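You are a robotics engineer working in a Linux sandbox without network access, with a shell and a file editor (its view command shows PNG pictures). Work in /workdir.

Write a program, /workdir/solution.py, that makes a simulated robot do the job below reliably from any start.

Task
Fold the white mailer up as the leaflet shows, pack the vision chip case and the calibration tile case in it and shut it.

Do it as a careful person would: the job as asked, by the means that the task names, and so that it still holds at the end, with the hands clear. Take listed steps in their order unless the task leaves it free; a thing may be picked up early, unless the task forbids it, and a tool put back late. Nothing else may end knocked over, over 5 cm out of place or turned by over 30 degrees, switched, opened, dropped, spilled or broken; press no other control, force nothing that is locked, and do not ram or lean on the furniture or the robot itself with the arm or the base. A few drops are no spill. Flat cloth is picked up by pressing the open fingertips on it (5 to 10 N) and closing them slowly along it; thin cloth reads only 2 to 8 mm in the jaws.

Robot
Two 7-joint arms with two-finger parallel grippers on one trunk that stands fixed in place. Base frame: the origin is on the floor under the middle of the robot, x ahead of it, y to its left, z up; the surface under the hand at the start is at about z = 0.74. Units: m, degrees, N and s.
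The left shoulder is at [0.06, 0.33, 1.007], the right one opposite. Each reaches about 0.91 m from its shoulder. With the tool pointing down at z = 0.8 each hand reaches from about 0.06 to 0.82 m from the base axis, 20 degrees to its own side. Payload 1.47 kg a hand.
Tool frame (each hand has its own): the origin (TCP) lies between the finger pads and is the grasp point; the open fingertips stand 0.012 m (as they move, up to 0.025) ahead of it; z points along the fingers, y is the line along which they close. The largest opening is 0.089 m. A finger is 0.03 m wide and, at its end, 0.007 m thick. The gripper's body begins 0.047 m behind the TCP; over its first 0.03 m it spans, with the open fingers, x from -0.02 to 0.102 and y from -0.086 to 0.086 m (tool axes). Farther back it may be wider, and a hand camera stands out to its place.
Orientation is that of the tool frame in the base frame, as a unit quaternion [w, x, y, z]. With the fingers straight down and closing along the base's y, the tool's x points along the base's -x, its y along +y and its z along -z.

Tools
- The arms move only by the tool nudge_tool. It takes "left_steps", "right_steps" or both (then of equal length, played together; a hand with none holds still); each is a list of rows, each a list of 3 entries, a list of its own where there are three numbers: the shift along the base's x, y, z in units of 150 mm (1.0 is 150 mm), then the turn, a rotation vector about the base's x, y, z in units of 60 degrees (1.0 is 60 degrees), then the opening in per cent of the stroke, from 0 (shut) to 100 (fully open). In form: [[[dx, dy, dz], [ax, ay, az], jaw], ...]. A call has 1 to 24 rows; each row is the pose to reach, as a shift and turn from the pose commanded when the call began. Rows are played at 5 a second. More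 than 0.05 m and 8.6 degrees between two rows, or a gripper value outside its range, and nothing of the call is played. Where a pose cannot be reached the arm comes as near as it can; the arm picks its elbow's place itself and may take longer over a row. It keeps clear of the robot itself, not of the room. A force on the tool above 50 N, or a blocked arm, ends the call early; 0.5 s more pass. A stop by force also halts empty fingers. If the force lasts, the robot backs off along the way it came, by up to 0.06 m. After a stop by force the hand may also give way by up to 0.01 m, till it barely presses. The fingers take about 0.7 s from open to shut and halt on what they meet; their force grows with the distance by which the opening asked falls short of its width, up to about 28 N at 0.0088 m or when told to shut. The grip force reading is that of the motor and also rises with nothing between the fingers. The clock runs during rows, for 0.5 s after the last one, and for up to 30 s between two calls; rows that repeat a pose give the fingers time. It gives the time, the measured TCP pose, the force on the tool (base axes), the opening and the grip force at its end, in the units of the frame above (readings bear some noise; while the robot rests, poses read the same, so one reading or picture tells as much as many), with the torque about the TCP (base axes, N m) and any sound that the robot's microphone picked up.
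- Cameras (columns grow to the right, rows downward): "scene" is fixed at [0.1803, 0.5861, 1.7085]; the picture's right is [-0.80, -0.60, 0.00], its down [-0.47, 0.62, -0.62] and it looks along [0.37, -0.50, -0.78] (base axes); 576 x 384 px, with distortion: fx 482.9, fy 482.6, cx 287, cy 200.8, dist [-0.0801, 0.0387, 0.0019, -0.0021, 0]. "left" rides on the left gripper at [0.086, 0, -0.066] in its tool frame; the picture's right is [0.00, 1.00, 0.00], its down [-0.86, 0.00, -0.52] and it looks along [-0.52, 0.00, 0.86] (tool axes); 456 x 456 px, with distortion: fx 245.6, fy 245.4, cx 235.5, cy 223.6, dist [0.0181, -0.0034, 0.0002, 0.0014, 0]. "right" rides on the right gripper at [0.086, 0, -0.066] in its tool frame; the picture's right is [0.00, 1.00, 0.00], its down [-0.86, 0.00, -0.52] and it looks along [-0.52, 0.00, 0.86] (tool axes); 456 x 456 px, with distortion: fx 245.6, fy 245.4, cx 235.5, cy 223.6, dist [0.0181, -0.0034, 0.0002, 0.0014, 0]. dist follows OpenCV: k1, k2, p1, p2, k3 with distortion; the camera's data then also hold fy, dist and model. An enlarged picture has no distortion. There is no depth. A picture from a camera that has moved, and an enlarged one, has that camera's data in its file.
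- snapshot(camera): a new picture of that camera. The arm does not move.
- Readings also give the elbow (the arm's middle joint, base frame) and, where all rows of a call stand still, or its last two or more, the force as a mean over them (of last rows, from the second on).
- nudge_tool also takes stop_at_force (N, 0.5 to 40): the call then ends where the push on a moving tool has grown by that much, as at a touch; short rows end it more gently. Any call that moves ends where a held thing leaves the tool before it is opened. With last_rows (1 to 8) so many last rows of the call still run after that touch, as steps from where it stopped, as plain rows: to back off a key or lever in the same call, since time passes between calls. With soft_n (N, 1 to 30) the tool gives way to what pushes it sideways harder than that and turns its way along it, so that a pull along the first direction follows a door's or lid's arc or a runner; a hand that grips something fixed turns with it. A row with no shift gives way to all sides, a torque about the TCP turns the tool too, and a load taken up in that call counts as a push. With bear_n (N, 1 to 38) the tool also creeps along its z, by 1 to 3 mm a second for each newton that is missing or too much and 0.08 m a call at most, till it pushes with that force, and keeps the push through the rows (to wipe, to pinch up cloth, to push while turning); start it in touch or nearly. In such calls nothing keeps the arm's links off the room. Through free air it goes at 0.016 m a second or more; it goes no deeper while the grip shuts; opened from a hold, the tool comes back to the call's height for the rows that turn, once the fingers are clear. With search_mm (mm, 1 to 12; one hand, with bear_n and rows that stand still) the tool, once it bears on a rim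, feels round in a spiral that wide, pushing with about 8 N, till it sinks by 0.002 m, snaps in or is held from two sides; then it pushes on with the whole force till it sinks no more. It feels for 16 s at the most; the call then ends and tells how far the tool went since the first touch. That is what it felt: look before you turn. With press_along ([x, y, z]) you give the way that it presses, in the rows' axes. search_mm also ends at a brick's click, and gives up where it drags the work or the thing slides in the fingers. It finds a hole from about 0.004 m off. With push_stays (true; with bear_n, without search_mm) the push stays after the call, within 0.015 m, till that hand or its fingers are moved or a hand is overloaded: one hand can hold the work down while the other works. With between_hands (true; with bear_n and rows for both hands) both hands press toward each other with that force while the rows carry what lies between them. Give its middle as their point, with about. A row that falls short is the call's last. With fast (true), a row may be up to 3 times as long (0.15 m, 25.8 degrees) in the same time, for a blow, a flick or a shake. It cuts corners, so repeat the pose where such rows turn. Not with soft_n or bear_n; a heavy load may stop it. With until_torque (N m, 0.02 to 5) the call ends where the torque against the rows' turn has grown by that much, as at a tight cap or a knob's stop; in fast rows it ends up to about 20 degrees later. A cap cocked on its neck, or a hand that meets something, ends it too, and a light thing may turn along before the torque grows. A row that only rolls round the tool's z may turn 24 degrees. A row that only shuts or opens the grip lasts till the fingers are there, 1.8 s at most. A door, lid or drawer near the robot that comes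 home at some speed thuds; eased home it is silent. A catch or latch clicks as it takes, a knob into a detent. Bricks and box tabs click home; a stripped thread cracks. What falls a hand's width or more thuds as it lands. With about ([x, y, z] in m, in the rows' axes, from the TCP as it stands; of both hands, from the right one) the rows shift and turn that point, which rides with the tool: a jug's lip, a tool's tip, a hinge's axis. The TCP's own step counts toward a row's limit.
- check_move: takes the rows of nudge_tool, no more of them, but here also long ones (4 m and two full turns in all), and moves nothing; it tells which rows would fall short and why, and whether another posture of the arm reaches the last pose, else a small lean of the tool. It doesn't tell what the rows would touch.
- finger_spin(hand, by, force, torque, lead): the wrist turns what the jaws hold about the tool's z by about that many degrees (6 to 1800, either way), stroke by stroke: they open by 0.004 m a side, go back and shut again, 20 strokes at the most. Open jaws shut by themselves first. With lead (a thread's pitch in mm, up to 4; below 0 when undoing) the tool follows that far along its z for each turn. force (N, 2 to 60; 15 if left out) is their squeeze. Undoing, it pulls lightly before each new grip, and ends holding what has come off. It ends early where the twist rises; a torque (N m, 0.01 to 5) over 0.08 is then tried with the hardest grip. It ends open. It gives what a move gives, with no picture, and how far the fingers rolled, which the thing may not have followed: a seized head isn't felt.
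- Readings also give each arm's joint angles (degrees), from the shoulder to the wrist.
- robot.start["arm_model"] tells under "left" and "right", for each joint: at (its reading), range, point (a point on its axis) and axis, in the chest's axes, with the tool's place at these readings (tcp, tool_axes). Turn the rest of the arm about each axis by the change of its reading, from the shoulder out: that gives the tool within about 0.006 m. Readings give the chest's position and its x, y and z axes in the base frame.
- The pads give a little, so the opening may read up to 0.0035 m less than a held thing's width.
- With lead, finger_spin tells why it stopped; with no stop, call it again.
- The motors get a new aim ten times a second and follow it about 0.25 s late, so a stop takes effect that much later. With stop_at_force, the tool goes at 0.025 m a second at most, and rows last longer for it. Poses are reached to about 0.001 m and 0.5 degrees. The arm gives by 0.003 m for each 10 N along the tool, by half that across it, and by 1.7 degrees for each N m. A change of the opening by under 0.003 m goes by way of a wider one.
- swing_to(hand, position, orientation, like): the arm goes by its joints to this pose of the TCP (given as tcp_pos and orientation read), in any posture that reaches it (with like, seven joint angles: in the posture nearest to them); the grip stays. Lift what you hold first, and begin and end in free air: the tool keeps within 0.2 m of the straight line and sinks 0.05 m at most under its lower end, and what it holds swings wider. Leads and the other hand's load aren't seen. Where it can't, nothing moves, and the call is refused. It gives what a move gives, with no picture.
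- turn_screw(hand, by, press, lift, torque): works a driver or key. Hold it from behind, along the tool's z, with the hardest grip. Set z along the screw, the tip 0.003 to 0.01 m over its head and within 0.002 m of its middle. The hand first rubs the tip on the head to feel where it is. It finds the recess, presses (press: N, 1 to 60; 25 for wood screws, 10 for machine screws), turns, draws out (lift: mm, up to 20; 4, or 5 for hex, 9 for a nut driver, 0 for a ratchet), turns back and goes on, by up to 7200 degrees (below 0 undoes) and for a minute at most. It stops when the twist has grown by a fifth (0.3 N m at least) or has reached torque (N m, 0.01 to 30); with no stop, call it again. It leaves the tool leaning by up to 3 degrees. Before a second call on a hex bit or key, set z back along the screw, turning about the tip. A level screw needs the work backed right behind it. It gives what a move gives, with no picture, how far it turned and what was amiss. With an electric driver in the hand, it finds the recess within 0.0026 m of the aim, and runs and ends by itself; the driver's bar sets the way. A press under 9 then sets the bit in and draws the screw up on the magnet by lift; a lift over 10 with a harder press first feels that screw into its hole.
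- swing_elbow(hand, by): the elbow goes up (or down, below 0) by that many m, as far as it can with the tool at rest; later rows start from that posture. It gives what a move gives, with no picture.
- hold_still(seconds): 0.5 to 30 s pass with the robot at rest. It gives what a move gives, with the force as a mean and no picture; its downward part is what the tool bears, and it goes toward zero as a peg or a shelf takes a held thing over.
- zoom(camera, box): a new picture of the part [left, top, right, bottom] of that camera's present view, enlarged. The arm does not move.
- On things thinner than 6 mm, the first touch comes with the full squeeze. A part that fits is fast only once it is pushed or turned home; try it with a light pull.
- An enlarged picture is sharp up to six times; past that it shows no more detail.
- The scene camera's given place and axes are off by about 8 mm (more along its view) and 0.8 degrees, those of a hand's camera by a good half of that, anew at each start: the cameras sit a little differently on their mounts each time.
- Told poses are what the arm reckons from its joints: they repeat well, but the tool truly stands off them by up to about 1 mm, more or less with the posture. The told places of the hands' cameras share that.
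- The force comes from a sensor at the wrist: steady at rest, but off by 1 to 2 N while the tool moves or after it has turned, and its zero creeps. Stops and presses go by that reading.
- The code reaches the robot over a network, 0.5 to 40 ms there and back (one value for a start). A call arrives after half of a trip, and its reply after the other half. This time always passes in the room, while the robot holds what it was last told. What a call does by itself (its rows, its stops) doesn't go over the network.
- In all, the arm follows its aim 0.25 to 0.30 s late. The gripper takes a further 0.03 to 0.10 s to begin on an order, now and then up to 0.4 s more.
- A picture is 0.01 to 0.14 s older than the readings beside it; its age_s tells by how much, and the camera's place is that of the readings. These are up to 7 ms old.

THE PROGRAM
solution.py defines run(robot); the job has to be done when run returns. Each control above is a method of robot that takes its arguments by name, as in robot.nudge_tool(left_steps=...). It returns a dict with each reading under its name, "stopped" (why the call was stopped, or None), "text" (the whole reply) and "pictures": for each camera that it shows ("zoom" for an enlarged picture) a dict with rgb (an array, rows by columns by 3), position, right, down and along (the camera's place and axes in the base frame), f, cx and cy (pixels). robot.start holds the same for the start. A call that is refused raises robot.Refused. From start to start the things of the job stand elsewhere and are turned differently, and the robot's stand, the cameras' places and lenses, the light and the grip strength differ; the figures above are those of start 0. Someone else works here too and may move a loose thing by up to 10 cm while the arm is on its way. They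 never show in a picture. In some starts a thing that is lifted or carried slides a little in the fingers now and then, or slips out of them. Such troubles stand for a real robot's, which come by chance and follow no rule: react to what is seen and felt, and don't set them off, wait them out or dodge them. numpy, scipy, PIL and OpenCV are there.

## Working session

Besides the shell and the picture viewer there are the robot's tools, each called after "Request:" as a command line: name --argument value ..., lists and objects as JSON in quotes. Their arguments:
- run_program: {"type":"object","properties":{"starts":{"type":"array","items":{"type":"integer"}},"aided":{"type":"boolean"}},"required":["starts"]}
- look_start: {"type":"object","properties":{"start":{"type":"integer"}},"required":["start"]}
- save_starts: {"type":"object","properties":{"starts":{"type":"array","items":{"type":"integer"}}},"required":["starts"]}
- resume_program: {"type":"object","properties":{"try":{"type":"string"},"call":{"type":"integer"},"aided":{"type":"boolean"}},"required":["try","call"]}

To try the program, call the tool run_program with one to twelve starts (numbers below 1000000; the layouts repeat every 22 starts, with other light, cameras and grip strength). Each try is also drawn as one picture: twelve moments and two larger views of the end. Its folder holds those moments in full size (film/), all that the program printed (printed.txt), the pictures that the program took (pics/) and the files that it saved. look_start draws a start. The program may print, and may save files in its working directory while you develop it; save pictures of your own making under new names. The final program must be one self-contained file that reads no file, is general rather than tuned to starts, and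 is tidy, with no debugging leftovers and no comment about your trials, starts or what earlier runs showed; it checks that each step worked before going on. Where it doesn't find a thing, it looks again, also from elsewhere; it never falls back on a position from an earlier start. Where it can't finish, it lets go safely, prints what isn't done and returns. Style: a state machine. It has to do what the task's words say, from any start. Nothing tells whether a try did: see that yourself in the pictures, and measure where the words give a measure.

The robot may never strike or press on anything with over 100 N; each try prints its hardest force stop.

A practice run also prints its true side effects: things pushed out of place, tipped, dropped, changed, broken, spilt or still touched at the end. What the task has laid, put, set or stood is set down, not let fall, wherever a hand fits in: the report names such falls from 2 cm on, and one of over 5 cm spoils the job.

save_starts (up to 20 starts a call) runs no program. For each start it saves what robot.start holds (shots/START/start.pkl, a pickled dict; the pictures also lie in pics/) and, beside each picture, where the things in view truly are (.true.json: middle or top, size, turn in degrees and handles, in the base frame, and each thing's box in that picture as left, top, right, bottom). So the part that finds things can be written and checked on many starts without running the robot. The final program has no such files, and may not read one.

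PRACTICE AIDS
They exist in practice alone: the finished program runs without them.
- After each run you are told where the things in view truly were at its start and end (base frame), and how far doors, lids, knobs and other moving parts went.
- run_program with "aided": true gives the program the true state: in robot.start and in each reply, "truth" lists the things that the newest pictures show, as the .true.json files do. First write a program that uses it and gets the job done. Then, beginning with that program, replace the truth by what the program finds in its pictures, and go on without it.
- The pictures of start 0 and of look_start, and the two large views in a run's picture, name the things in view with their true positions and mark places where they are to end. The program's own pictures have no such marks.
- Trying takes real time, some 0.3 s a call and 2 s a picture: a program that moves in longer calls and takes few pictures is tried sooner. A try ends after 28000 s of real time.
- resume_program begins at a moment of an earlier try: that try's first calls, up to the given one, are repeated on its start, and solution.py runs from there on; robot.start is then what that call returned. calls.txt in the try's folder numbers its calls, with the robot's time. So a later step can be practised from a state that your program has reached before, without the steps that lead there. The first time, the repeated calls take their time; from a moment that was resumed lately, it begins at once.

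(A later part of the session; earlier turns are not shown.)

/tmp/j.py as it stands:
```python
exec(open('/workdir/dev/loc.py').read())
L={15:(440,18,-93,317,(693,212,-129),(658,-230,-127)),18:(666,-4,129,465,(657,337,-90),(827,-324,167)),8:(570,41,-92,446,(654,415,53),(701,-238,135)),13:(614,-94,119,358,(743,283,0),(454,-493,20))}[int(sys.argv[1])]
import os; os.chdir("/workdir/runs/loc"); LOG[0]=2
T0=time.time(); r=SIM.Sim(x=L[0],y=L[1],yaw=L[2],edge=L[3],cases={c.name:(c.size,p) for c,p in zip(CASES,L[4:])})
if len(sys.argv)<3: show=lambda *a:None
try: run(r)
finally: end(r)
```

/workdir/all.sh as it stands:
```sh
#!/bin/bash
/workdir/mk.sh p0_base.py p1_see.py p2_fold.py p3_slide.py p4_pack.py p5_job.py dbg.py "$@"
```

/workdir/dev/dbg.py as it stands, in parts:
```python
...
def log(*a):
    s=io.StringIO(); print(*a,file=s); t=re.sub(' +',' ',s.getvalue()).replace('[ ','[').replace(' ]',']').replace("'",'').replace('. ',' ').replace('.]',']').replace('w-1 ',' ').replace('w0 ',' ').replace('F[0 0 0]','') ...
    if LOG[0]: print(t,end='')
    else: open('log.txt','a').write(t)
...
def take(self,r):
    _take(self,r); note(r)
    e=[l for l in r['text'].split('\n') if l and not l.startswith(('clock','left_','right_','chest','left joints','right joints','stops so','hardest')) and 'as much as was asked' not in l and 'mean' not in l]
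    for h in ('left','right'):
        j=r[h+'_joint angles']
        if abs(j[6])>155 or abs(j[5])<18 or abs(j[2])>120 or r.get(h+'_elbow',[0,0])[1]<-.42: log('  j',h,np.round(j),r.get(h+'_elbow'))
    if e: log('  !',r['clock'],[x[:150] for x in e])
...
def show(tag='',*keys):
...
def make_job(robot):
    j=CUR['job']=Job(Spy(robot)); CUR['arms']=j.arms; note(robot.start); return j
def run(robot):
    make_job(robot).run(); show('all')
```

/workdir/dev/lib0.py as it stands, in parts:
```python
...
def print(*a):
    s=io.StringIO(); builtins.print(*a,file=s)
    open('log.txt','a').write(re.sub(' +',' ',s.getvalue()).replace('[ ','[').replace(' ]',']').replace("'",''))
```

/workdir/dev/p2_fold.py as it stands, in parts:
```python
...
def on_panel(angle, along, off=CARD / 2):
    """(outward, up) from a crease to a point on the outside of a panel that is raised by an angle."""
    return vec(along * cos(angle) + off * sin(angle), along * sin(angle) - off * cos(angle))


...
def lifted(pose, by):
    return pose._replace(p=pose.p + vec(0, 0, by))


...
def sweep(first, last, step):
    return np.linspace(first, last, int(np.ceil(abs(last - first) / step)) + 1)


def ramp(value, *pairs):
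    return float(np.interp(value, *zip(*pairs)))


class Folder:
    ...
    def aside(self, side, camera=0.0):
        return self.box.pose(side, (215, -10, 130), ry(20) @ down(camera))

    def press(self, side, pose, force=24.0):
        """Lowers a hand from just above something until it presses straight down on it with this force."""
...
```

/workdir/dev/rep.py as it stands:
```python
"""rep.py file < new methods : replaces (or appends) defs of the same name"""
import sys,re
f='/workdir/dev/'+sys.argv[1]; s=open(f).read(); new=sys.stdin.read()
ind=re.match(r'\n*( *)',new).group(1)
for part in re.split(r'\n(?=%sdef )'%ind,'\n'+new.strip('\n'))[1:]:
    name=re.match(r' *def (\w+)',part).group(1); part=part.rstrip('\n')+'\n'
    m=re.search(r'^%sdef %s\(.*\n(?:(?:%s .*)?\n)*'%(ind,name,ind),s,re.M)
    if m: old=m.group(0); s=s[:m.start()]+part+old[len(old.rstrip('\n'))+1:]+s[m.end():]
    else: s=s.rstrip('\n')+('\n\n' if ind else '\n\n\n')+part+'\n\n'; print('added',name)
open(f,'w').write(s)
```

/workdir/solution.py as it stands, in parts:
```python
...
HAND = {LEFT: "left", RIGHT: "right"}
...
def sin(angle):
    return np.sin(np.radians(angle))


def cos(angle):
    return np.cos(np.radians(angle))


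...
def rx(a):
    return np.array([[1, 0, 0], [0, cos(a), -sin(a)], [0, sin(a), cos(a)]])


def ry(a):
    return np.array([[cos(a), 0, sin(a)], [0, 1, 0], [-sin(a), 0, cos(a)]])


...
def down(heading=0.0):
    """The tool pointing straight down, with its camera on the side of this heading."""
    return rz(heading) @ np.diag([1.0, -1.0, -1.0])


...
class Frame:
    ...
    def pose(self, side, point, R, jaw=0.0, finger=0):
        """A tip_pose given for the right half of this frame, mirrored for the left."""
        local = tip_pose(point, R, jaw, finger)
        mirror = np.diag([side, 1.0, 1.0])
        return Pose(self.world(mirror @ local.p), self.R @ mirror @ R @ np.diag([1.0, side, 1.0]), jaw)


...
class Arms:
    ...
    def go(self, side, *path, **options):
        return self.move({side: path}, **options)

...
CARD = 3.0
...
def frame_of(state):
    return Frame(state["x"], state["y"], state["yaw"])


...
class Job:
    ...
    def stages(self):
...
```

Request:
run_program --starts '[2,8,18]' --aided true

```text
start 2: the program ran to its end; ended at 547 s after 267 calls; force stops 0; side effects: none; picture: runs/035_start2/film.png
truly, at the start (base frame, m): white mailer middle [0.432, 0.032, 0.741], turned -91.0 degrees; vision chip case middle [0.533, 0.439, 0.749], turned -28.0 degrees; white mailer inside top [0.436, 0.032, 0.743], turned -91.0 degrees; calibration tile case middle [0.56, -0.304, 0.749], turned -4.0 degrees; white mailer right inner wall middle [0.428, -0.169, 0.741], turned to 0.0 degrees (shut 90.0, open 0.0); white mailer right wall top middle [0.429, -0.136, 0.741], turned to 0.0 degrees (shut 90.0, open 0.0); white mailer left inner wall middle [0.436, 0.233, 0.741], turned to 0.0 degrees (shut 90.0,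 open 0.0); white mailer right outer wall middle [0.43, -0.102, 0.741], turned to -0.0 degrees (shut 90.0, open 0.0); white mailer left wall top middle [0.435, 0.2, 0.741], turned to 0.0 degrees (shut 90.0, open 0.0); white mailer left outer wall middle [0.435, 0.166, 0.741], turned to -0.0 degrees (shut 90.0, open 0.0); white mailer right back ear middle [0.518, -0.096, 0.741], turned to 0.0 degrees (shut 90.0, open 0.0); white mailer right front ear middle [0.342, -0.092, 0.741], turned to -0.0 degrees (shut 90.0, open 0.0); white mailer left back ear middle [0.523, 0.157, 0.741], turned to 0.0 degrees (shut 90.0, open 0.0); white mailer left front ear middle [0.346, 0.16, 0.741], turned to -0.0 degrees (shut 90.0, open 0.0); white mailer right lid wing middle [0.608, -0.086, 0.741], turned to 0.0 degrees (shut 90.0, open 0.0); white mailer left lid wing middle [0.613, 0.143, 0.741], turned to 0.0 degrees (shut 90.0, open 0.0)
truly, at the end (base frame, m): white mailer middle [0.463, 0.008, 0.741], turned -88.0 degrees; vision chip case middle [0.533, 0.439, 0.749], turned -28.0 degrees; white mailer inside top [0.467, 0.008, 0.743], turned -88.0 degrees; calibration tile case middle [0.514, -0.335, 0.749], turned -5.0 degrees; white mailer left lid wing middle [0.547, 0.126, 0.857], turned to 0.7 degrees (shut 90.0, open 0.0); white mailer right lid wing middle [0.558, -0.103, 0.857], turned to -1.3 degrees (shut 90.0, open 0.0); white mailer right inner wall middle [0.47, -0.149, 0.791], turned to 0.6 degrees (shut 90.0, open 0.0); white mailer tuck flap middle [0.573, 0.013, 0.938], turned to -0.0 degrees (shut 90.0, open 0.0); white mailer left inner wall middle [0.455, 0.209, 0.742], turned to -0.0 degrees (shut 90.0, open 0.0); white mailer right wall top middle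 [0.47, -0.154, 0.758], turned to 86.0 degrees (shut 90.0, open 0.0); white mailer left back ear middle [0.5, 0.113, 0.776], turned to 82.1 degrees (shut 90.0, open 0.0); white mailer left wall top middle [0.456, 0.176, 0.742], turned to -0.0 degrees (shut 90.0, open 0.0); white mailer right back ear middle [0.51, -0.098, 0.776], turned to 72.7 degrees (shut 90.0, open 0.0); white mailer left front ear middle [0.424, 0.106, 0.772], turned to 92.0 degrees (shut 90.0, open 0.0); white mailer left outer wall middle [0.458, 0.142, 0.742], turned to 0.0 degrees (shut 90.0, open 0.0); white mailer right front ear middle [0.432, -0.101, 0.772], turned to 72.8 degrees (shut 90.0, open 0.0)
truly, parts that move: white mailer right inner wall turns from 90 (shut) to 0 (open) degrees: 0 at the start, -4.1 to 11.9 on the way, 0.6 at the end; white mailer right wall top turns from 90 (shut) to 0 (open) degrees: 0 at the start, 0 to 152.4 on the way, 86 at the end; white mailer left inner wall turns from 90 (shut) to 0 (open) degrees: 0 at the start, 0 to 0 on the way, -0 at the end; white mailer right outer wall turns from 90 (shut) to 0 (open) degrees: -0 at the start, -2.6 to 90.4 on the way, 12.3 at the end; white mailer left wall top turns from 90 (shut) to 0 (open) degrees: 0 at the start, 0 to 0 on the way, -0 at the end; white mailer left outer wall turns from 90 (shut) to 0 (open) degrees: -0 at the start, -0 to 0.7 on the way, 0 at the end; white mailer right back ear turns from 90 (shut) to 0 (open) degrees: 0 at the start, 0 to 144 on the way, 72.7 at the end; white mailer right front ear turns from 90 (shut) to 0 (open) degrees: -0 at the start, -25.9 to 159 on the way, 72.8 at the end
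Trouble: still to do: roll the right inner wall in
Trouble: the pressing hand got no hold
Trouble: still to do: roll the right inner wall in
Trouble: the pressing hand got no hold
Trouble: still to do: roll the right inner wall in
Not done: roll the right inner wall in; raise the left side wall; roll the left inner wall in; pack the vision chip case; pack the calibration tile case; fold the tuck flap; fold the left lid wing; fold the right lid wing; shut the lid.

start 8: the program ran to its end; ended at 792 s after 351 calls; force stops 0; side effects: none; picture: runs/035_start8/film.png
truly, at the start (base frame, m): white mailer middle [0.57, 0.041, 0.741], turned -92.0 degrees; vision chip case middle [0.654, 0.415, 0.749], turned 53.0 degrees; white mailer inside top [0.574, 0.041, 0.743], turned -92.0 degrees; calibration tile case middle [0.701, -0.238, 0.749], turned 135.0 degrees; white mailer left front ear middle [0.487, 0.17, 0.741], turned to -0.0 degrees (shut 90.0, open 0.0); white mailer left inner wall middle [0.578, 0.242, 0.741], turned to 0.0 degrees (shut 90.0, open 0.0); white mailer left wall top middle [0.576, 0.209, 0.741], turned to 0.0 degrees (shut 90.0, open 0.0); white mailer left outer wall middle [0.575, 0.175, 0.741], turned to -0.0 degrees (shut 90.0, open 0.0); white mailer right front ear middle [0.478, -0.082, 0.741], turned to -0.0 degrees (shut 90.0, open 0.0); white mailer right inner wall middle [0.563, -0.16, 0.741], turned to 0.0 degrees (shut 90.0, open 0.0); white mailer right wall top middle [0.565, -0.127, 0.741], turned to 0.0 degrees (shut 90.0, open 0.0); white mailer right outer wall middle [0.566, -0.093, 0.741], turned to -0.0 degrees (shut 90.0, open 0.0); white mailer front wall middle [0.481, 0.044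, 0.741], turned to -0.0 degrees (shut 90.0, open 0.0); white mailer left back ear middle [0.663, 0.164, 0.741], turned to 0.0 degrees (shut 90.0, open 0.0); white mailer right back ear middle [0.654, -0.088, 0.741], turned to 0.0 degrees (shut 90.0, open 0.0); white mailer back wall middle [0.66, 0.038, 0.741], turned to -0.0 degrees (shut 90.0, open 0.0)
truly, at the end (base frame, m): white mailer left wall top middle [0.559, 0.253, 0.802], turned to 92.4 degrees (shut 90.0, open 0.0); white mailer left lid wing middle [0.559, 0.245, 0.778], turned to 90.3 degrees (shut 90.0, open 0.0); white mailer left outer wall middle [0.559, 0.256, 0.772], turned to 89.6 degrees (shut 90.0, open 0.0); white mailer left inner wall middle [0.558, 0.249, 0.772], turned to 86.9 degrees (shut 90.0, open 0.0); white mailer lid middle [0.557, 0.153, 0.8], turned to 91.5 degrees (shut 90.0, open 0.0); white mailer front wall middle [0.497, 0.154, 0.772], turned to 89.5 degrees (shut 90.0, open 0.0); white mailer tuck flap middle [0.501, 0.154, 0.771], turned to 88.0 degrees (shut 90.0, open 0.0); white mailer back wall middle [0.615, 0.152, 0.772], turned to 90.8 degrees (shut 90.0, open 0.0); white mailer right wall top middle [0.555, 0.053, 0.802], turned to 92.6 degrees (shut 90.0, open 0.0); white mailer right lid wing middle [0.556, 0.06, 0.778], turned to 89.0 degrees (shut 90.0, open 0.0); white mailer right inner wall middle [0.555, 0.056, 0.772], turned to 86.7 degrees (shut 90.0, open 0.0); white mailer right outer wall middle [0.555, 0.049, 0.772], turned to 89.6 degrees (shut 90.0, open 0.0)
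truly, parts that move: white mailer left front ear turns from 90 (shut) to 0 (open) degrees: -0 at the start, -27.9 to 161.7 on the way, 89.5 at the end; white mailer left inner wall turns from 90 (shut) to 0 (open) degrees: 0 at the start, 0 to 106.8 on the way, 86.9 at the end; white mailer left wall top turns from 90 (shut) to 0 (open) degrees: 0 at the start, 0 to 99.4 on the way, 92.4 at the end; white mailer left outer wall turns from 90 (shut) to 0 (open) degrees: -0 at the start, -0 to 90.4 on the way, 89.6 at the end; white mailer right front ear turns from 90 (shut) to 0 (open) degrees: -0 at the start, -27.9 to 162.9 on the way, 89.5 at the end; white mailer right inner wall turns from 90 (shut) to 0 (open) degrees: 0 at the start, 0 to 110.2 on the way, 86.7 at the end; white mailer right wall top turns from 90 (shut) to 0 (open) degrees: 0 at the start, 0 to 99.3 on the way, 92.6 at the end; white mailer right outer wall turns from 90 (shut) to 0 (open) degrees: -0 at the start, -0 to 90.4 on the way, 89.6 at the end
The mailer is folded, packed and shut.

start 18: the program ran to its end; ended at 669 s after 313 calls; force stops 0; side effects: none; picture: runs/035_start18/film.png
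truly, at the start (base frame, m): white mailer middle [0.666, -0.004, 0.741], turned 129.0 degrees; vision chip case middle [0.657, 0.337, 0.749], turned -90.0 degrees; white mailer inside top [0.663, -0.007, 0.743], turned 129.0 degrees; calibration tile case middle [0.827, -0.324, 0.749], turned 167.0 degrees; white mailer right inner wall middle [0.54, 0.152, 0.741], turned to 0.0 degrees (shut 90.0, open 0.0); white mailer right wall top middle [0.561, 0.126, 0.741], turned to 0.0 degrees (shut 90.0, open 0.0); white mailer right back ear middle [0.518, 0.038, 0.741], turned to 0.0 degrees (shut 90.0, open 0.0); white mailer right outer wall middle [0.582, 0.1, 0.741], turned to -0.0 degrees (shut 90.0, open 0.0); white mailer right lid wing middle [0.455, -0.027, 0.741], turned to 0.0 degrees (shut 90.0, open 0.0); white mailer right front ear middle [0.655, 0.149, 0.741], turned to -0.0 degrees (shut 90.0, open 0.0); white mailer back wall middle [0.596, -0.061, 0.741], turned to -0.0 degrees (shut 90.0, open 0.0)
truly, at the end (base frame, m): white mailer middle [0.539, 0.004, 0.741], turned -87.0 degrees; vision chip case middle [0.62, 0.375, 0.749], turned -90.0 degrees; white mailer inside top [0.543, 0.004, 0.743], turned -87.0 degrees; calibration tile case middle [0.623, -0.349, 0.749], turned 167.0 degrees; white mailer left lid wing middle [0.624, 0.123, 0.857], turned to 0.3 degrees (shut 90.0, open 0.0); white mailer right lid wing middle [0.636, -0.106, 0.856], turned to -1.3 degrees (shut 90.0, open 0.0); white mailer right inner wall middle [0.547, -0.151, 0.79], turned to 0.9 degrees (shut 90.0, open 0.0); white mailer left inner wall middle [0.529, 0.205, 0.742], turned to -0.0 degrees (shut 90.0, open 0.0); white mailer right wall top middle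 [0.548, -0.158, 0.757], turned to 89.4 degrees (shut 90.0, open 0.0); white mailer left wall top middle [0.531, 0.172, 0.742], turned to -0.0 degrees (shut 90.0, open 0.0); white mailer tuck flap middle [0.651, 0.01, 0.937], turned to 0.3 degrees (shut 90.0, open 0.0); white mailer left back ear middle [0.576, 0.11, 0.777], turned to 80.6 degrees (shut 90.0, open 0.0); white mailer left front ear middle [0.501, 0.102, 0.771], turned to 90.3 degrees (shut 90.0, open 0.0); white mailer right front ear middle [0.511, -0.101, 0.771], turned to 80.8 degrees (shut 90.0, open 0.0); white mailer left outer wall middle [0.532, 0.138, 0.742], turned to 0.4 degrees (shut 90.0, open 0.0); white mailer right outer wall middle [0.546, -0.129, 0.747], turned to 11.2 degrees (shut 90.0, open 0.0)
truly, parts that move: white mailer right inner wall turns from 90 (shut) to 0 (open) degrees: 0 at the start, 0 to 11.7 on the way, 0.9 at the end; white mailer right wall top turns from 90 (shut) to 0 (open) degrees: 0 at the start, 0 to 153.7 on the way, 89.4 at the end; white mailer right back ear turns from 90 (shut) to 0 (open) degrees: 0 at the start, 0 to 144.2 on the way, 82.6 at the end; white mailer right outer wall turns from 90 (shut) to 0 (open) degrees: -0 at the start, -3.5 to 90.4 on the way, 11.2 at the end; white mailer right lid wing turns from 90 (shut) to 0 (open) degrees: 0 at the start, -1.7 to 0 on the way, -1.3 at the end; white mailer right front ear turns from 90 (shut) to 0 (open) degrees: -0 at the start, -42.5 to 161.6 on the way, 80.8 at the end; white mailer back wall turns from 90 (shut) to 0 (open) degrees: -0 at the start, -3.2 to 132.3 on the way, 74 at the end; white mailer tuck flap turns from 90 (shut) to 0 (open) degrees: -0 at the start, -0 to 0.7 on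 the way, 0.3 at the end
Trouble: the pressing hand got no hold
Trouble: still to do: roll the right inner wall in
Trouble: the pressing hand got no hold
Trouble: still to do: roll the right inner wall in
Trouble: still to do: roll the right inner wall in
Not done: roll the right inner wall in; raise the left side wall; roll the left inner wall in; pack the vision chip case; pack the calibration tile case; fold the tuck flap; fold the left lid wing; fold the right lid wing; shut the lid.
```

```bash
cd /workdir; for s in 2 18 8; do echo "--- $s"; grep -v "^ press" runs/035_start$s/log.txt | grep -m1 -A17 "== roll the right" | cut -c1-190; done; grep -v "^ press" runs/035_start8/log.txt | sed -n '/== pack the vision/,$p' | cut -c1-170
```

```text
--- 2
== roll the right inner wall in 11.0 -16.0
pinch 343.7 l[-75 91 74]w3 F[-0.1 -0.1 -0.1] r[213 -8 130] F[0 0 0.3] @488,18,-90 front=87? rbe=82?
 j left [-18 44 16 113 78 78 -157] [0.2919, 0.3881, 1.185]
hold 345.8 l[-76 59 80]w3 F[-2 -1 9.6] r[212 -5 130] F[0.1 -0 0.3] @485,17,-90 back=89 lid=4
 j left [-18 44 16 113 78 78 -157] [0.2919, 0.3881, 1.185]
 j right [27 6 -10 138 -0 32 -163] [0.1359, -0.3019, 1.2931]
 j left [-18 44 16 113 78 78 -157] [0.2919, 0.3881, 1.184]
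90 352.5 l[-75 59 80]w3 F[-1.5 -0.3 9.4] r[120 -5 104] F[-0.1 3.4 -0.1] @485,17,-90 rbe=89 ri=4 ro=86 rt=4
 j left [-18 44 16 113 78 78 -157] [0.2919, 0.3881, 1.184]
flat 354.9 l[-76 59 80]w3 F[-1.8 -0.6 10] r[48 -2 64] F[-0.7 4.2 1.1] @484,17,-91 ri=12 ro=90 rt=81
 j left [-18 44 16 113 78 78 -157] [0.2919, 0.3881, 1.184]
open 357.3 l[-75 60 80]w3 F[-2 -0.9 9.7] r[92 -2 48]w82 F[2.3 2 5.1] @484,17,-90 rbe=82 ri=6 ro=24 rt=118
 j left [-18 44 16 112 78 79 -157] [0.2921, 0.3899, 1.183]
 j left [-18 44 16 112 78 79 -157] [0.2921, 0.3899, 1.183]
 j left [-18 44 16 112 78 79 -157] [0.2921, 0.3899, 1.183]
 j left [-18 44 16 112 78 79 -157] [0.2921, 0.3899, 1.183]
 j left [-18 44 16 112 78 78 -157] [0.2921, 0.3892, 1.183]
 j left [-18 44 16 112 78 78 -157] [0.2929, 0.3891, 1.1831]
--- 18
== roll the right inner wall in -5.0 -0.0
pinch 461.3 l[-76 93 75]w3 F[-0.6 0.3 1.8] r[211 -9 130] F[0.3 -0 0.1] @554,16,-90 
hold 463.5 l[-77 58 82]w3 F[-1.2 -0.5 12.7] r[210 -8 130] F[0.2 -0 -0.1] @553,15,-90 back=89 lid=4
 j right [-3 16 18 124 -10 37 -157] [0.1911, -0.32, 1.274]
90 470.1 l[-77 59 82]w3 F[-0.5 0.4 11] r[119 -5 104] F[0.1 -0.7 1.3] @552,15,-90 rbe=89 ri=3 ro=86 rt=4
flat 472.4 l[-77 59 82]w3 F[-1 -0.1 11.7] r[46 -3 63] F[-0.1 -0.7 2.5] @551,16,-91 ri=12 ro=90 rt=81
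open 474.8 l[-77 58 82]w3 F[-2 -0 11.1] r[91 -1 49]w82 F[2.4 -1.8 4.9] @551,16,-91 rbe=85 ri=7 ro=24 rt=118
squeeze 485.6 l[-79 57 82]w3 F[-4.7 0.6 11.7] r[102 -5 26]w10 F[2.1 -4.8 8.6] @554,17,-91 tilt1 front=79? rbe=106 ro=-4 rt=154
upright 486.6 l[-78 57 82]w3 F[-4.7 0.6 11.8] r[101 -5 27]w8 F[4.3 -6 9] @554,17,-91 tilt1 back=91 lid=3 rbe=104
open 488.7 l[-77 57 82]w3 F[-2.4 0.4 11] r[94 -8 77] F[-0.5 -0.8 1] @555,15,-90 rbe=84 ri=2 ro=21 rt=91
TROUBLE the pressing hand got no hold
 j right [1 -3 23 109 -0 70 -156] [0.0911, -0.309, 1.3021]
 j right [-6 -7 14 111 2 76 -158] [0.077, -0.319, 1.3039]
 j right [-6 -7 14 111 2 76 -158] [0.077, -0.319, 1.3039]
 look15 522.0 [553.6 15.3 -90.6] err [1.6 1.3 0.4] mis0.004 back=75/74 ro=22/15
TROUBLE still to do: roll the right inner wall in
== roll the right inner wall in 1.0 3.0
pinch 535.4 l[-78 80 78]w3 F[0.2 0.1 0.6] r[272 -47 286] F[0.2 -0.3 0.2] @552,11,-91 back=74 front=89 rbe=78 rfe=78? ro=15?
--- 8
== roll the right inner wall in -4.0 0.0
pinch 380.1 l[-76 91 74]w3 F[-0.1 0 0.2] r[213 -11 130] F[0.2 -0 -0.3] @556,18,-90 front=87? rbe=80?
hold 382.3 l[-75 60 81]w3 F[-2 -0.6 7.8] r[212 -13 130] F[0.1 -0.2 -0.3] @554,17,-89 back=89 lid=4
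 j right [-4 17 19 123 -11 37 -158] [0.1941, -0.3222, 1.2731]
90 389.0 l[-76 59 81]w3 F[-1 -0.2 8.5] r[120 -5 104] F[-0.6 0.6 -0.3] @554,17,-90 rbe=89 ri=4 ro=86 rt=4
flat 391.3 l[-75 60 81]w3 F[-1.2 -0.4 8.7] r[48 -4 63] F[-1.6 1.3 1.1] @553,18,-90 ri=12 ro=90 rt=81
open 393.7 l[-75 59 81]w3 F[-1.5 -0.6 8.7] r[89 -3 46]w80 F[-1.8 0.7 1.4] @553,18,-90 ri=21 ro=84 rt=89
squeeze 405.1 l[-75 59 81]w3 F[-1.3 0.6 7.8] r[103 -3 27]w14 F[3.7 -0.8 7.1] @554,18,-90 rfe=90 ri=110 ro=90 rt=70
upright 406.6 l[-75 60 81]w3 F[-2.3 -0.1 8.5] r[100 -5 26]w10 F[2.3 1.5 4.1] @554,18,-89 
open 408.6 l[-76 59 81]w3 F[-1.8 -0.1 8.5] r[96 -4 76] F[-1.2 0.8 -0.4] @554,18,-90 ri=101 rt=78
 ! 410.1 [heard: click, click]
home 413.9 l[-75 59 81]w3 F[-1.5 0.7 7.8] r[94 -4 62] F[-0.3 -1.3 18.8] @554,18,-90 ri=86 rt=94
rest 418.7 l[-75 59 81]w3 F[-1.7 -0.5 8.5] r[213 -6 130] F[0.1 0.2 -0.1] @554,18,-90 
 look13 427.6 [555.3 15.2 -90.1] err [0.3 -1.8 -0.1] mis0.002 back=90/89 ro=89/90
== raise the left side wall -4.0 0.0
pinch 437.7 l[-213 -10 130] F[-0 -0.2 -1.7] r[40 -59 32]w3 F[-0.4 0 0.4] @556,17,-90 front=89 lid=1
hold 438.7 l[-212 -12 130] F[-0 -0.3 -1.8] r[40 -60 31]w3 F[1.9 -2.2 9.4] @557,22,-90 
tipped 441.0 l[-257 -41 13] F[0 0 -1.8] r[39 -47 73]w3 F[-0.2 0 -0.8] @564,21,-90 tilt18 
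== pack the vision chip case -2.0 -1.0
 case16 blue mis0.07 [653.6 414.9 53.1] err [-0.4 -0.1 0.1]
grip 533.9 l[-393 99 5]w48 F[-0.2 0 0.1] r[217 -10 130] F[-0.1 0.1 0.1] @555,22,-90 
over 538.2 l[-33 5 79]w48 F[-0.2 -0.6 -1.7] r[218 -10 130] F[0 0.2 0.1] @555,22,-90 
down 544.7 l[-32 5 7]w48 F[0 0.2 0.2] r[217 -10 130] F[0.1 0.3 0.1] @555,22,-90 
off 546.5 l[-32 4 102]w55 F[-0.1 -0.2 -0.4] r[217 -10 130] F[-0.1 0.4 0.1] @555,22,-90 
 j left [-16 7 29 123 -4 51 -155] [0.143, 0.328, 1.293]
 look17 556.4 [556.7 19.6 -89.8] err [1.7 -2.4 0.2] mis0.002 back=89/89
 case18 blue mis0.01 [560.1 54.1 179.8] err [0.1 -0.9 -0.2]
== pack the calibration tile case 7.0 -1.0
 case19 black mis0.07 [623.5 -333.1 129.3] err [1.5 0.9 -0.7]
grip 575.9 l[-212 -9 130] F[0.2 0.9 1.8] r[356 68 6]w52 F[-0.1 0.1 -0.1] @555,22,-90 
over 580.2 l[-212 -9 130] F[0.4 0.9 1.7] r[38 5 80]w52 F[-0.8 0.4 -0.8] @555,22,-90 
down 586.6 l[-213 -10 130] F[0.2 0.9 1.6] r[36 4 9]w52 F[0.2 -0.3 0.2] @556,21,-90 
off 588.3 l[-213 -10 130] F[0.3 1 1.8] r[37 4 106]w59 F[0.2 0.2 -0.3] @556,21,-90 
 look20 599.4 [556.8 19.3 -89.6] err [0.8 -1.7 0.4] mis0.003 back=89/89
 case21 black mis0.05 [561.6 -20.4 1.5] err [0.6 -5.4 1.5]
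== fold the tuck flap 6.0 6.0
pinch 610.0 l[-212 -8 130] F[0.3 0.9 1.7] r[40 -60 32]w3 F[-0.1 -0.1 0.4] @558,22,-89 
hold 613.6 l[-211 -11 130] F[0.2 1.1 1.5] r[41 -59 32]w3 F[3.2 -2.6 9.8] @556,154,-90 
pinch 619.1 l[-62 68 210]w3 F[0.2 -0.3 1.7] r[41 -60 32]w3 F[2.2 -1.5 8.2] @557,154,-90 lid=-2
120 623.1 l[-61 38 162]w3 F[0.5 -0.7 4.6] r[40 -59 32]w3 F[-0.4 0.5 6.3] @557,154,-90 lid=0 tuck=121
rest 628.4 l[-211 -10 130] F[-0.7 0.2 0.4] r[41 -59 31]w3 F[0.3 -0.1 6] @556,154,-90 
 look22 634.7 [559.4 151.7 -89.9] err [3.4 -2.3 0.1] mis0.007 back=88/88 tuck=59/61
== fold the left lid wing 0.0 7.0
pinch 644.9 l[-212 -10 130] F[-0.8 0.2 0.3] r[41 -59 32]w3 F[-0 -0.3 -0.1] @560,154,-90 tuck=61?
hold 645.9 l[-213 -12 130] F[-0.6 0.3 0.2] r[40 -59 32]w3 F[1.4 -0 7] @557,152,-90 
swung 650.8 l[-205 127 128] F[-0.3 0.8 1.8] r[40 -60 32]w3 F[1.6 -1.6 8.3] @557,152,-90 
45 653.8 l[-126 58 109]w60 F[-2.2 1.9 1.4] r[40 -59 32]w3 F[1.9 -1.9 8.2] @555,154,-89 tilt1 back=91 front=91 lw=36
90 655.0 l[-98 47 109]w60 F[-2.6 0.9 0.4] r[41 -59 31]w3 F[-0.3 0.1 5.8] @557,153,-90 tilt1 lw=85
wing 657.0 l[-61 55 109]w18 F[-1.6 -0.7 2.3] r[41 -59 31]w3 F[2.1 -0.9 7.9] @558,151,-91 lw=156 lid=-3
rest 665.8 l[-200 45 125]w60 F[-0.8 0.3 1.9] r[40 -59 31]w3 F[2 -0.5 7.3] @557,152,-90 back=89 lw=90 lid=-1
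 look23 676.0 [559.3 149.9 -89.7] err [3.3 -2.1 0.3] mis0.008 back=91/89 lid=-2/-1 lw=92/90
== fold the right lid wing -12.0 9.0
pinch 686.1 l[-34 -59 32]w3 F[0.3 -0 -0.1] r[218 -9 131] F[-0.2 0 0] @560,153,-90 
hold 687.1 l[-35 -59 32]w3 F[-0.1 -3.6 11.5] r[219 -11 131] F[-0.1 0.1 -0.1] @556,153,-90 
swung 691.5 l[-34 -59 32]w3 F[-0.1 -3.3 11.2] r[210 128 128] F[-0 -0.1 -0.6] @556,153,-90 
45 695.3 l[-35 -59 32]w3 F[-0.2 -3.7 11.2] r[135 57 109]w60 F[0.6 2.1 -1.1] @556,152,-90 tilt1 rw=30
90 696.5 l[-35 -59 32]w3 F[-0 -2.1 10.3] r[106 49 109]w60 F[1.6 1.2 -1.1] @557,153,-90 rw=76
wing 699.0 l[-35 -58 31]w3 F[-0.6 -0.6 9.4] r[69 55 109]w18 F[1 -0.9 0.6] @558,154,-89 lid=-3 rw=150
rest 708.7 l[-34 -59 31]w3 F[0 0.2 8.5] r[205 44 123]w60 F[0 0.4 -0.6] @558,154,-90 lid=-1 rw=88
 look24 719.5 [558.6 151.5 -89.7] err [2.6 -1.5 0.3] mis0.003 back=89/89 lid=2/-1 rw=90/88
== shut the lid -12.0 -17.0
hold 729.7 l[-212 -11 130] F[-0.2 0 -0.1] r[53 80 50] F[0.1 -0.2 0] @556,153,-90 
over 737.9 l[45 78 204]w58 F[-0.4 -0.2 0] r[54 80 50] F[0 0 0.2] @556,153,-90 
bent 739.6 l[46 53 175]w42 F[-0.8 -0.3 3] r[54 80 50] F[0.1 -0 0] @556,153,-90 lid=3 tuck=93
in 745.4 l[48 -21 75]w64 F[-0.6 -2.5 5.8] r[55 75 50] F[-0.2 2.5 0.2] @562,154,-90 lt=92 lid=69 tuck=109
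90 747.1 l[47 -31 66]w86 F[-0.9 0.5 5] r[52 80 50] F[0 -0.2 0.1] @557,153,-91 lid=87 tuck=93
off 756.0 l[47 -35 70] F[-0.3 -0.1 -0.2] r[52 80 50] F[0 0 0.1] @557,153,-91 
down 761.3 l[48 -35 60] F[-0.6 -0.9 10.5] r[52 80 50] F[0.1 0.1 0.2] @557,153,-91 lid=92 tuck=88
set 767.8 l[48 -35 60] F[-0.6 -0.9 10.5] r[52 80 50] F[0.2 -0.1 -0.1] @557,153,-91 
rest 772.1 l[-213 -13 130] F[0 -0.4 0.2] r[52 80 50] F[0 -0.2 -0.1] @557,153,-91 
 look25 779.0 [557.1 150.7 -90.9] err [0.1 -2.3 0.1] mis0.002 lid=93/92 tuck=88/88 front=92/90
 look26 785.4 [557.2 154.1 -91.6] err [0.2 1.1 -0.6] mis0.017 lid=101/92 tuck=88/88 front=92/90
all 791.8 l[-176 -60 320] F[-0.5 -0.3 -0.1] r[483 -48 320] F[-0.1 0.2 -0.3] @557,153,-91 back=91 front=90 lbe=90 lfe=90 li=87 lo=90 lt=92 lw=90 lid=92 rbe=90? rfe=90? ri=
```

```bash
cd /workdir && python3 dev/rep.py p2_fold.py <<'E'
    def side_wall(self, side):
        """Raises a side wall and rolls its inner wall over the ears until its tabs are home."""
        arms, box = self.arms, self.box

        def hand(x, z, jaw=0.0, tilt=0.0):
            return box.pose(side, (x, -8, z), ry(tilt) @ rx(4) @ down(270), jaw, 1)

        def lifter(angle, gap=0.0):
            out, up = on_panel(angle, 126)
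            return hand(103.2 + out + 18 + gap, up - 22)

        def roller(angle):
            """One finger rolls the inner wall over by this angle while the other keeps the outer wall up.

            The tabs have to slide over the floor, so the last of the way leads a little upward.
            """
            along, off = ramp(angle, (25, 35), (80, 44), (120, 47)), ramp(angle, (0, 19), (25, 10), (90, 1.5))
            up, inward = on_panel(min(90, 0.7 * angle), 6.6, 0) + on_panel(angle, along, off)
            up, tilt = max(up, -41.7), ramp(angle, (25, 0), (75, 12), (95, 12), (150, -10))
            jaw = (inward + CARD / 2) * cos(tilt) + up * sin(tilt) + ramp(angle, (110, 8), (160, 2), (180, 0))
            return hand(103.2 - inward, 62.7 + up, max(jaw, 0), tilt)

        over = [box.pose(side, (170, -25, 150), down(camera)) for camera in (20, 140, 260)]
        arms.go(side, *over, lifted(lifter(40, 4), 70), lifter(40, 4))
        arms.go(side, *[lifter(a) for a in sweep(46, 90, 8)]); show(90)
        arms.go(side, *[roller(a) for a in sweep(8, 102, 6)]); show('flat')
        for angle in sweep(112, 180, 10):
            arms.go(side, roller(angle)); show(round(angle))
        arms.go(side, arms.aim[side]._replace(jaw=0)); show('squeeze')
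        arms.go(side, hand(100, 24)); show('upright')
        arms.go(side, hand(88, 24, 24), hand(88, 76, 24), hand(98, 76)); show('open')
        self.press(side, hand(98, 66)); show('home')
        arms.go(side, hand(98, 100), *over[::-1], self.aside(side)); show('rest')
E
cat > res.py <<'E'
"""res.py RUN LOOKNO FIRST_STAGE_WORDS NSTAGES : builds solution.py that resumes after that look; prints the call number"""
import sys,pickle,re,subprocess
run,n,first,count=sys.argv[1],int(sys.argv[2]),sys.argv[3],int(sys.argv[4])
d=pickle.load(open(f'/workdir/runs/{run}/look{n:02}.pkl','rb')); S={k:round(float(v),2) for k,v in d['state'].items()}
clock=float(re.search(rf'^ look{n} ([\d.]+)',open(f'/workdir/runs/{run}/log.txt').read(),re.M).group(1))
call=[int(l.split()[0]) for l in open(f'/workdir/runs/{run}/calls.txt') if l[0].isdigit() and float(l.split()[1])>clock+.15][0]
open('/workdir/dev/eres.py','w').write(f'''
def run(robot):
    j=make_job(robot); j.eyes.state={S!r}; j.folder.box=frame_of(j.eyes.state); j.has_room=True; CUR['n']={n}
    j.latched={{s for s in HAND if j.angle(HAND[s]+' inner')>50}}
    st=j.stages(); i=[{first!r} in s.name for s in st].index(True); j.stages=lambda:st[i:i+{count}]
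    j.run(); show('all')
''')
subprocess.run(['/workdir/all.sh','eres.py']); print('call',call)
E
sed -i 's/abs(j\[6\])>155/abs(j[6])>164/' dev/dbg.py
grep -E "^(==| look)" runs/035_start2/log.txt | sed -n 1,22p | cut -c1-140; python3 res.py 035_start2 11 "roll the right" 1
```

```text
== find the mailer -53.0 -51.0
 look1 48.6 [431.4 31.6 -91.1] err [-0.6 -0.4 -0.1] edge=315
== move the cases out of the way -1.0 1.0
== raise the back wall -1.0 3.0
 look5 99.4 [389 19.7 -90.1] err [-2 -0.3 -0.1] mis0.001
 look6 149.9 [388.3 20.7 -89.9] err [-1.7 -0.3 0.1] mis0.001 back=76/74
== raise the front wall 12.0 18.0
 look7 194.5 [393.5 19.5 -87.1] err [-1.5 -0.5 -0.1] mis0.003 back=72/72 front=88/86
 look8 214.6 [489.4 19.6 -90] err [-1.6 -0.4 -0] mis0.004 back=70/69 front=88/86
== fold the left ears in 12.0 -10.0
 look9 254.6 [488.6 19.8 -90.1] err [-1.4 -1.2 -0.1] mis0.002 back=69/69 front=89/86 lfe=92/92 lbe=85/82
== fold the right ears in 9.0 -12.0
 look10 298.5 [488.3 20.7 -89.9] err [-1.7 -0.3 0.1] mis0.001 back=67/67 front=90/87 rfe=88/91 rbe=84/82
== raise the right side wall 11.0 -17.0
 look11 331.2 [488.7 19.7 -89.8] err [-2.3 -0.3 0.2] mis0.002 back=66/66 ro=47/45
== roll the right inner wall in 11.0 -16.0
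 look12 396.0 [482.2 15.6 -90.1] err [-1.8 -0.4 -0.1] mis0.002 back=76/75 ro=21/18
== roll the right inner wall in 11.0 -6.0
 look13 467.6 [475.9 9.5 -90.7] err [-2.1 -1.5 0.3] mis0.016 back=76/75 ro=16/12
== roll the right inner wall in 2.0 5.0
 look14 541.9 [461.7 6.8 -87.4] err [-1.3 -1.2 0.6] mis0.017 back=76/75 ro=34/12
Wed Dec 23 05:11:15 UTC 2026
call 146
```

```bash
cd /workdir && python3 /tmp/j.py 8 1 > /tmp/j8.txt 2>&1; grep -v "^ press" /tmp/j8.txt | grep -m1 -A19 "== roll the right" | sed 's/l\[.*r\[/r[/' | cut -c1-190; tail -n 4 /tmp/j8.txt | cut -c1-200
```

```text
== roll the right inner wall in -8.0 9.0
pinch 336.5 r[214 -11 130]  @535,19,-90 
hold 338.4 r[214 -10 130]  @533,19,-90 back=89 lid=4
90 346.5 r[122 -6 104] F[0.7 -0.4 0.3] @533,19,-90 rbe=89 ri=4 ro=86 rt=4
flat 350.4 r[80 -5 53]w59 F[1 -0.3 2.1] @533,19,-90 ri=10 ro=90 rt=89
112 351.1 r[81 -5 47]w58 F[0.6 -0.2 2.3] @533,19,-90 rt=98
122 351.8 r[82 -5 41]w55 F[-0 -0.2 2.9] @533,19,-90 ri=14 rt=103
131 352.5 r[84 -5 36]w51 F[-0.5 0 2.9] @533,19,-90 ri=23
141 353.2 r[86 -5 32]w47 F[-0.9 -0.1 2.9] @533,19,-90 ri=32
151 353.9 r[90 -5 29]w42 F[-1 -0.1 3.2] @533,19,-90 ri=41
161 354.6 r[93 -5 27]w34 F[-0.8 -0.1 3.8] @533,19,-90 ri=50
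170 355.3 r[95 -5 27]w30 F[-1.1 -0.6 4.6] @533,19,-90 ri=64 rt=96
180 356.0 r[99 -4 28]w21 F[1 -3.5 9.8] @533,19,-90 ri=100 rt=71
 ! 356.7 [heard: a click]
squeeze 356.7 r[103 -4 28]w14 F[4.8 -4.3 11.5] @534,20,-90 ri=92 rt=89
upright 357.6 r[100 -4 27]w9 F[2.8 -1.5 8.1] @534,20,-90 
open 358.9 r[98 -8 76]  @534,20,-90 ri=90
home 363.1 r[96 -8 65] F[1.8 -4.3 19.8] @534,20,-90 rt=91
rest 369.5 r[215 -11 130]  @534,20,-90 
 look12 379.7 [533.4 20 -91.2] err [-2.1 0.4 -0.2] mis0.006 back=87/88 ro=88/90
The mailer is folded, packed and shut.
all 711.5 l[-181 -38 320]  r[479 -27 320]  @535,148,-91 back=90 front=84 lbe=90 lfe=90 li=90 lo=89 lt=90 lw=94 lid=92 rbe=90 rfe=90 ri=90 ro=90 rt=90 rw=94 tuck=87
hits {(left palm, tuck): (127.2, 2.7), (left palm, left wing): (335.0, 3.5)} real 151
{left: (([-56., -20., -17., 53., -112., 17., -166]), ([36., 68., 44., 149., 100., 109., 131])), right: (([-104., -59., -55., 56., -23., -16., -158]), ([82., 78., 140., 161., 103., 84., 118]))}
```

Request:
resume_program --try "035_start2" --call 146 --aided true

```text
start 2: the program ran to its end; ended at 398 s after 32 calls; force stops 0; side effects: none; picture: runs/036_start2/film.png
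truly, at the start (base frame, m): white mailer middle [0.432, 0.032, 0.741], turned -91.0 degrees; vision chip case middle [0.533, 0.439, 0.749], turned -28.0 degrees; white mailer inside top [0.436, 0.032, 0.743], turned -91.0 degrees; calibration tile case middle [0.56, -0.304, 0.749], turned -4.0 degrees; white mailer right inner wall middle [0.428, -0.169, 0.741], turned to 0.0 degrees (shut 90.0, open 0.0); white mailer right wall top middle [0.429, -0.136, 0.741], turned to 0.0 degrees (shut 90.0, open 0.0); white mailer left inner wall middle [0.436, 0.233, 0.741], turned to 0.0 degrees (shut 90.0, open 0.0); white mailer right outer wall middle [0.43, -0.102, 0.741], turned to -0.0 degrees (shut 90.0, open 0.0); white mailer left wall top middle [0.435, 0.2, 0.741], turned to 0.0 degrees (shut 90.0, open 0.0); white mailer left outer wall middle [0.435, 0.166, 0.741], turned to -0.0 degrees (shut 90.0, open 0.0); white mailer right back ear middle [0.518, -0.096, 0.741], turned to 0.0 degrees (shut 90.0, open 0.0); white mailer right front ear middle [0.342, -0.092, 0.741], turned to -0.0 degrees (shut 90.0, open 0.0); white mailer left back ear middle [0.523, 0.157, 0.741], turned to 0.0 degrees (shut 90.0, open 0.0); white mailer left front ear middle [0.346, 0.16, 0.741], turned to -0.0 degrees (shut 90.0, open 0.0); white mailer right lid wing middle [0.608, -0.086, 0.741], turned to 0.0 degrees (shut 90.0, open 0.0); white mailer left lid wing middle [0.613, 0.143, 0.741], turned to 0.0 degrees (shut 90.0, open 0.0)
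truly, at the end (base frame, m): white mailer middle [0.484, 0.016, 0.741], turned -90.0 degrees; vision chip case middle [0.533, 0.439, 0.749], turned -28.0 degrees; white mailer inside top [0.488, 0.016, 0.743], turned -90.0 degrees; calibration tile case middle [0.514, -0.335, 0.749], turned -5.0 degrees; white mailer left lid wing middle [0.545, 0.131, 0.861], turned to 0.0 degrees (shut 90.0, open 0.0); white mailer right lid wing middle [0.544, -0.098, 0.861], turned to 0.0 degrees (shut 90.0, open 0.0); white mailer tuck flap middle [0.544, 0.016, 0.944], turned to -0.0 degrees (shut 90.0, open 0.0); white mailer left inner wall middle [0.485, 0.218, 0.742], turned to -0.0 degrees (shut 90.0, open 0.0); white mailer left wall top middle [0.485, 0.184, 0.742], turned to 0.0 degrees (shut 90.0, open 0.0); white mailer right wall top middle [0.484, -0.084, 0.802], turned to 93.8 degrees (shut 90.0, open 0.0); white mailer left back ear middle [0.518, 0.12, 0.771], turned to 82.1 degrees (shut 90.0, open 0.0); white mailer left front ear middle [0.45, 0.115, 0.772], turned to 92.2 degrees (shut 90.0, open 0.0); white mailer left outer wall middle [0.485, 0.15, 0.742], turned to 0.2 degrees (shut 90.0, open 0.0); white mailer lid middle [0.544, 0.016, 0.86], turned to 0.9 degrees (shut 90.0, open 0.0); white mailer right outer wall middle [0.484, -0.087, 0.772], turned to 89.5 degrees (shut 90.0, open 0.0); white mailer right inner wall middle [0.484, -0.08, 0.772], turned to 85.5 degrees (shut 90.0, open 0.0)
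truly, parts that move: white mailer right inner wall turns from 90 (shut) to 0 (open) degrees: 0 at the start, 0 to 109.4 on the way, 85.5 at the end; white mailer right wall top turns from 90 (shut) to 0 (open) degrees: 0 at the start, 0 to 99.2 on the way, 93.8 at the end; white mailer left inner wall turns from 90 (shut) to 0 (open) degrees: 0 at the start, 0 to 0 on the way, -0 at the end; white mailer right outer wall turns from 90 (shut) to 0 (open) degrees: -0 at the start, -0 to 90.5 on the way, 89.5 at the end; white mailer left wall top turns from 90 (shut) to 0 (open) degrees: 0 at the start, 0 to 0 on the way, 0 at the end; white mailer left outer wall turns from 90 (shut) to 0 (open) degrees: -0 at the start, -0 to 0.3 on the way, 0.2 at the end; white mailer right back ear turns from 90 (shut) to 0 (open) degrees: 0 at the start, 0 to 144 on the way, 89.5 at the end; white mailer right front ear turns from 90 (shut) to 0 (open) degrees: -0 at the start, -25.9 to 159 on the way, 89.5 at the end
The mailer is folded, packed and shut.
```

```bash
cd /workdir; grep -v "^ press" $(ls -d runs/0* | tail -1)/log.txt | sed 's/l\[.*r\[/r[/' | cut -c1-170
```

```text
== roll the right inner wall in 11.0 -16.0
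pinch 343.8 r[212 -9 130] F[-0.1 0.1 0.4] @489,17,-90 back=66 lbe=82 lfe=92 rbe=82? rfe=91? ro=44
hold 345.9 r[211 -5 130] F[-0.1 0.3 0.3] @485,16,-90 back=89 lid=4
90 353.4 r[118 -4 104] F[-0.3 3.4 -0.4] @485,16,-90 rbe=89 ri=4 ro=86 rt=4
flat 357.9 r[78 -3 53]w60 F[-1.2 2.7 0.7] @484,17,-90 front=86 ri=10 ro=90 rt=88
112 359.3 r[78 -3 46]w58 F[-1.2 3.5 0.6] @484,17,-90 rt=98
122 360.0 r[80 -3 40]w55 F[-1.2 2.8 1.8] @484,17,-90 ri=19
131 361.4 r[82 -3 34]w52 F[-3.2 3 0.7] @484,17,-90 ri=28
141 362.7 r[86 -3 30]w47 F[-1.6 2.6 1.4] @484,17,-90 rfe=90 ri=38
151 363.4 r[89 -2 27]w43 F[-0.7 2.5 2.3] @484,17,-90 ri=46
161 364.8 r[93 -2 26]w34 F[0.3 3.6 3.7] @484,17,-90 ri=55
170 366.1 r[95 -2 26]w30 F[-0.8 2.9 3.3] @484,17,-90 ri=60
180 367.5 r[97 -2 26]w25 F[-1.8 3 6.1] @485,16,-90 ri=80 rt=84
squeeze 368.9 r[98 -2 27]w22 F[0.3 0.9 9.6] @485,16,-90 rbe=92 rfe=92 ri=94 rt=75
upright 369.9 r[100 -2 26]w9 F[5.6 2.8 7] @485,17,-90 rbe=90 rfe=90 ri=109 rt=71
 ! 372.4 [heard: click, click]
open 372.4 r[94 -3 76] F[-1 2.9 -0.4] @485,17,-90 ri=99 rt=80
home 377.8 r[93 -3 62] F[1.1 0.1 20.4] @485,17,-90 ri=86 rt=94
rest 382.5 r[212 -4 130] F[-0.2 -0.1 0.5] @485,17,-90 
 look12 391.5 [482.1 16 -90.2] err [-1.9 -0 -0.2] mis0.002 back=90/89 ro=89/90
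all 397.5 r[345 16 320] F[-0.5 0.4 0.1] @484,16,-90 back=89? front=86? lbe=82 lfe=92 li=-0 lo=0 lt=0 lw=0 lid=1 rbe=90 rfe=90? ri=86? ro=90 rt=94 rw=0 tuck=-0
```

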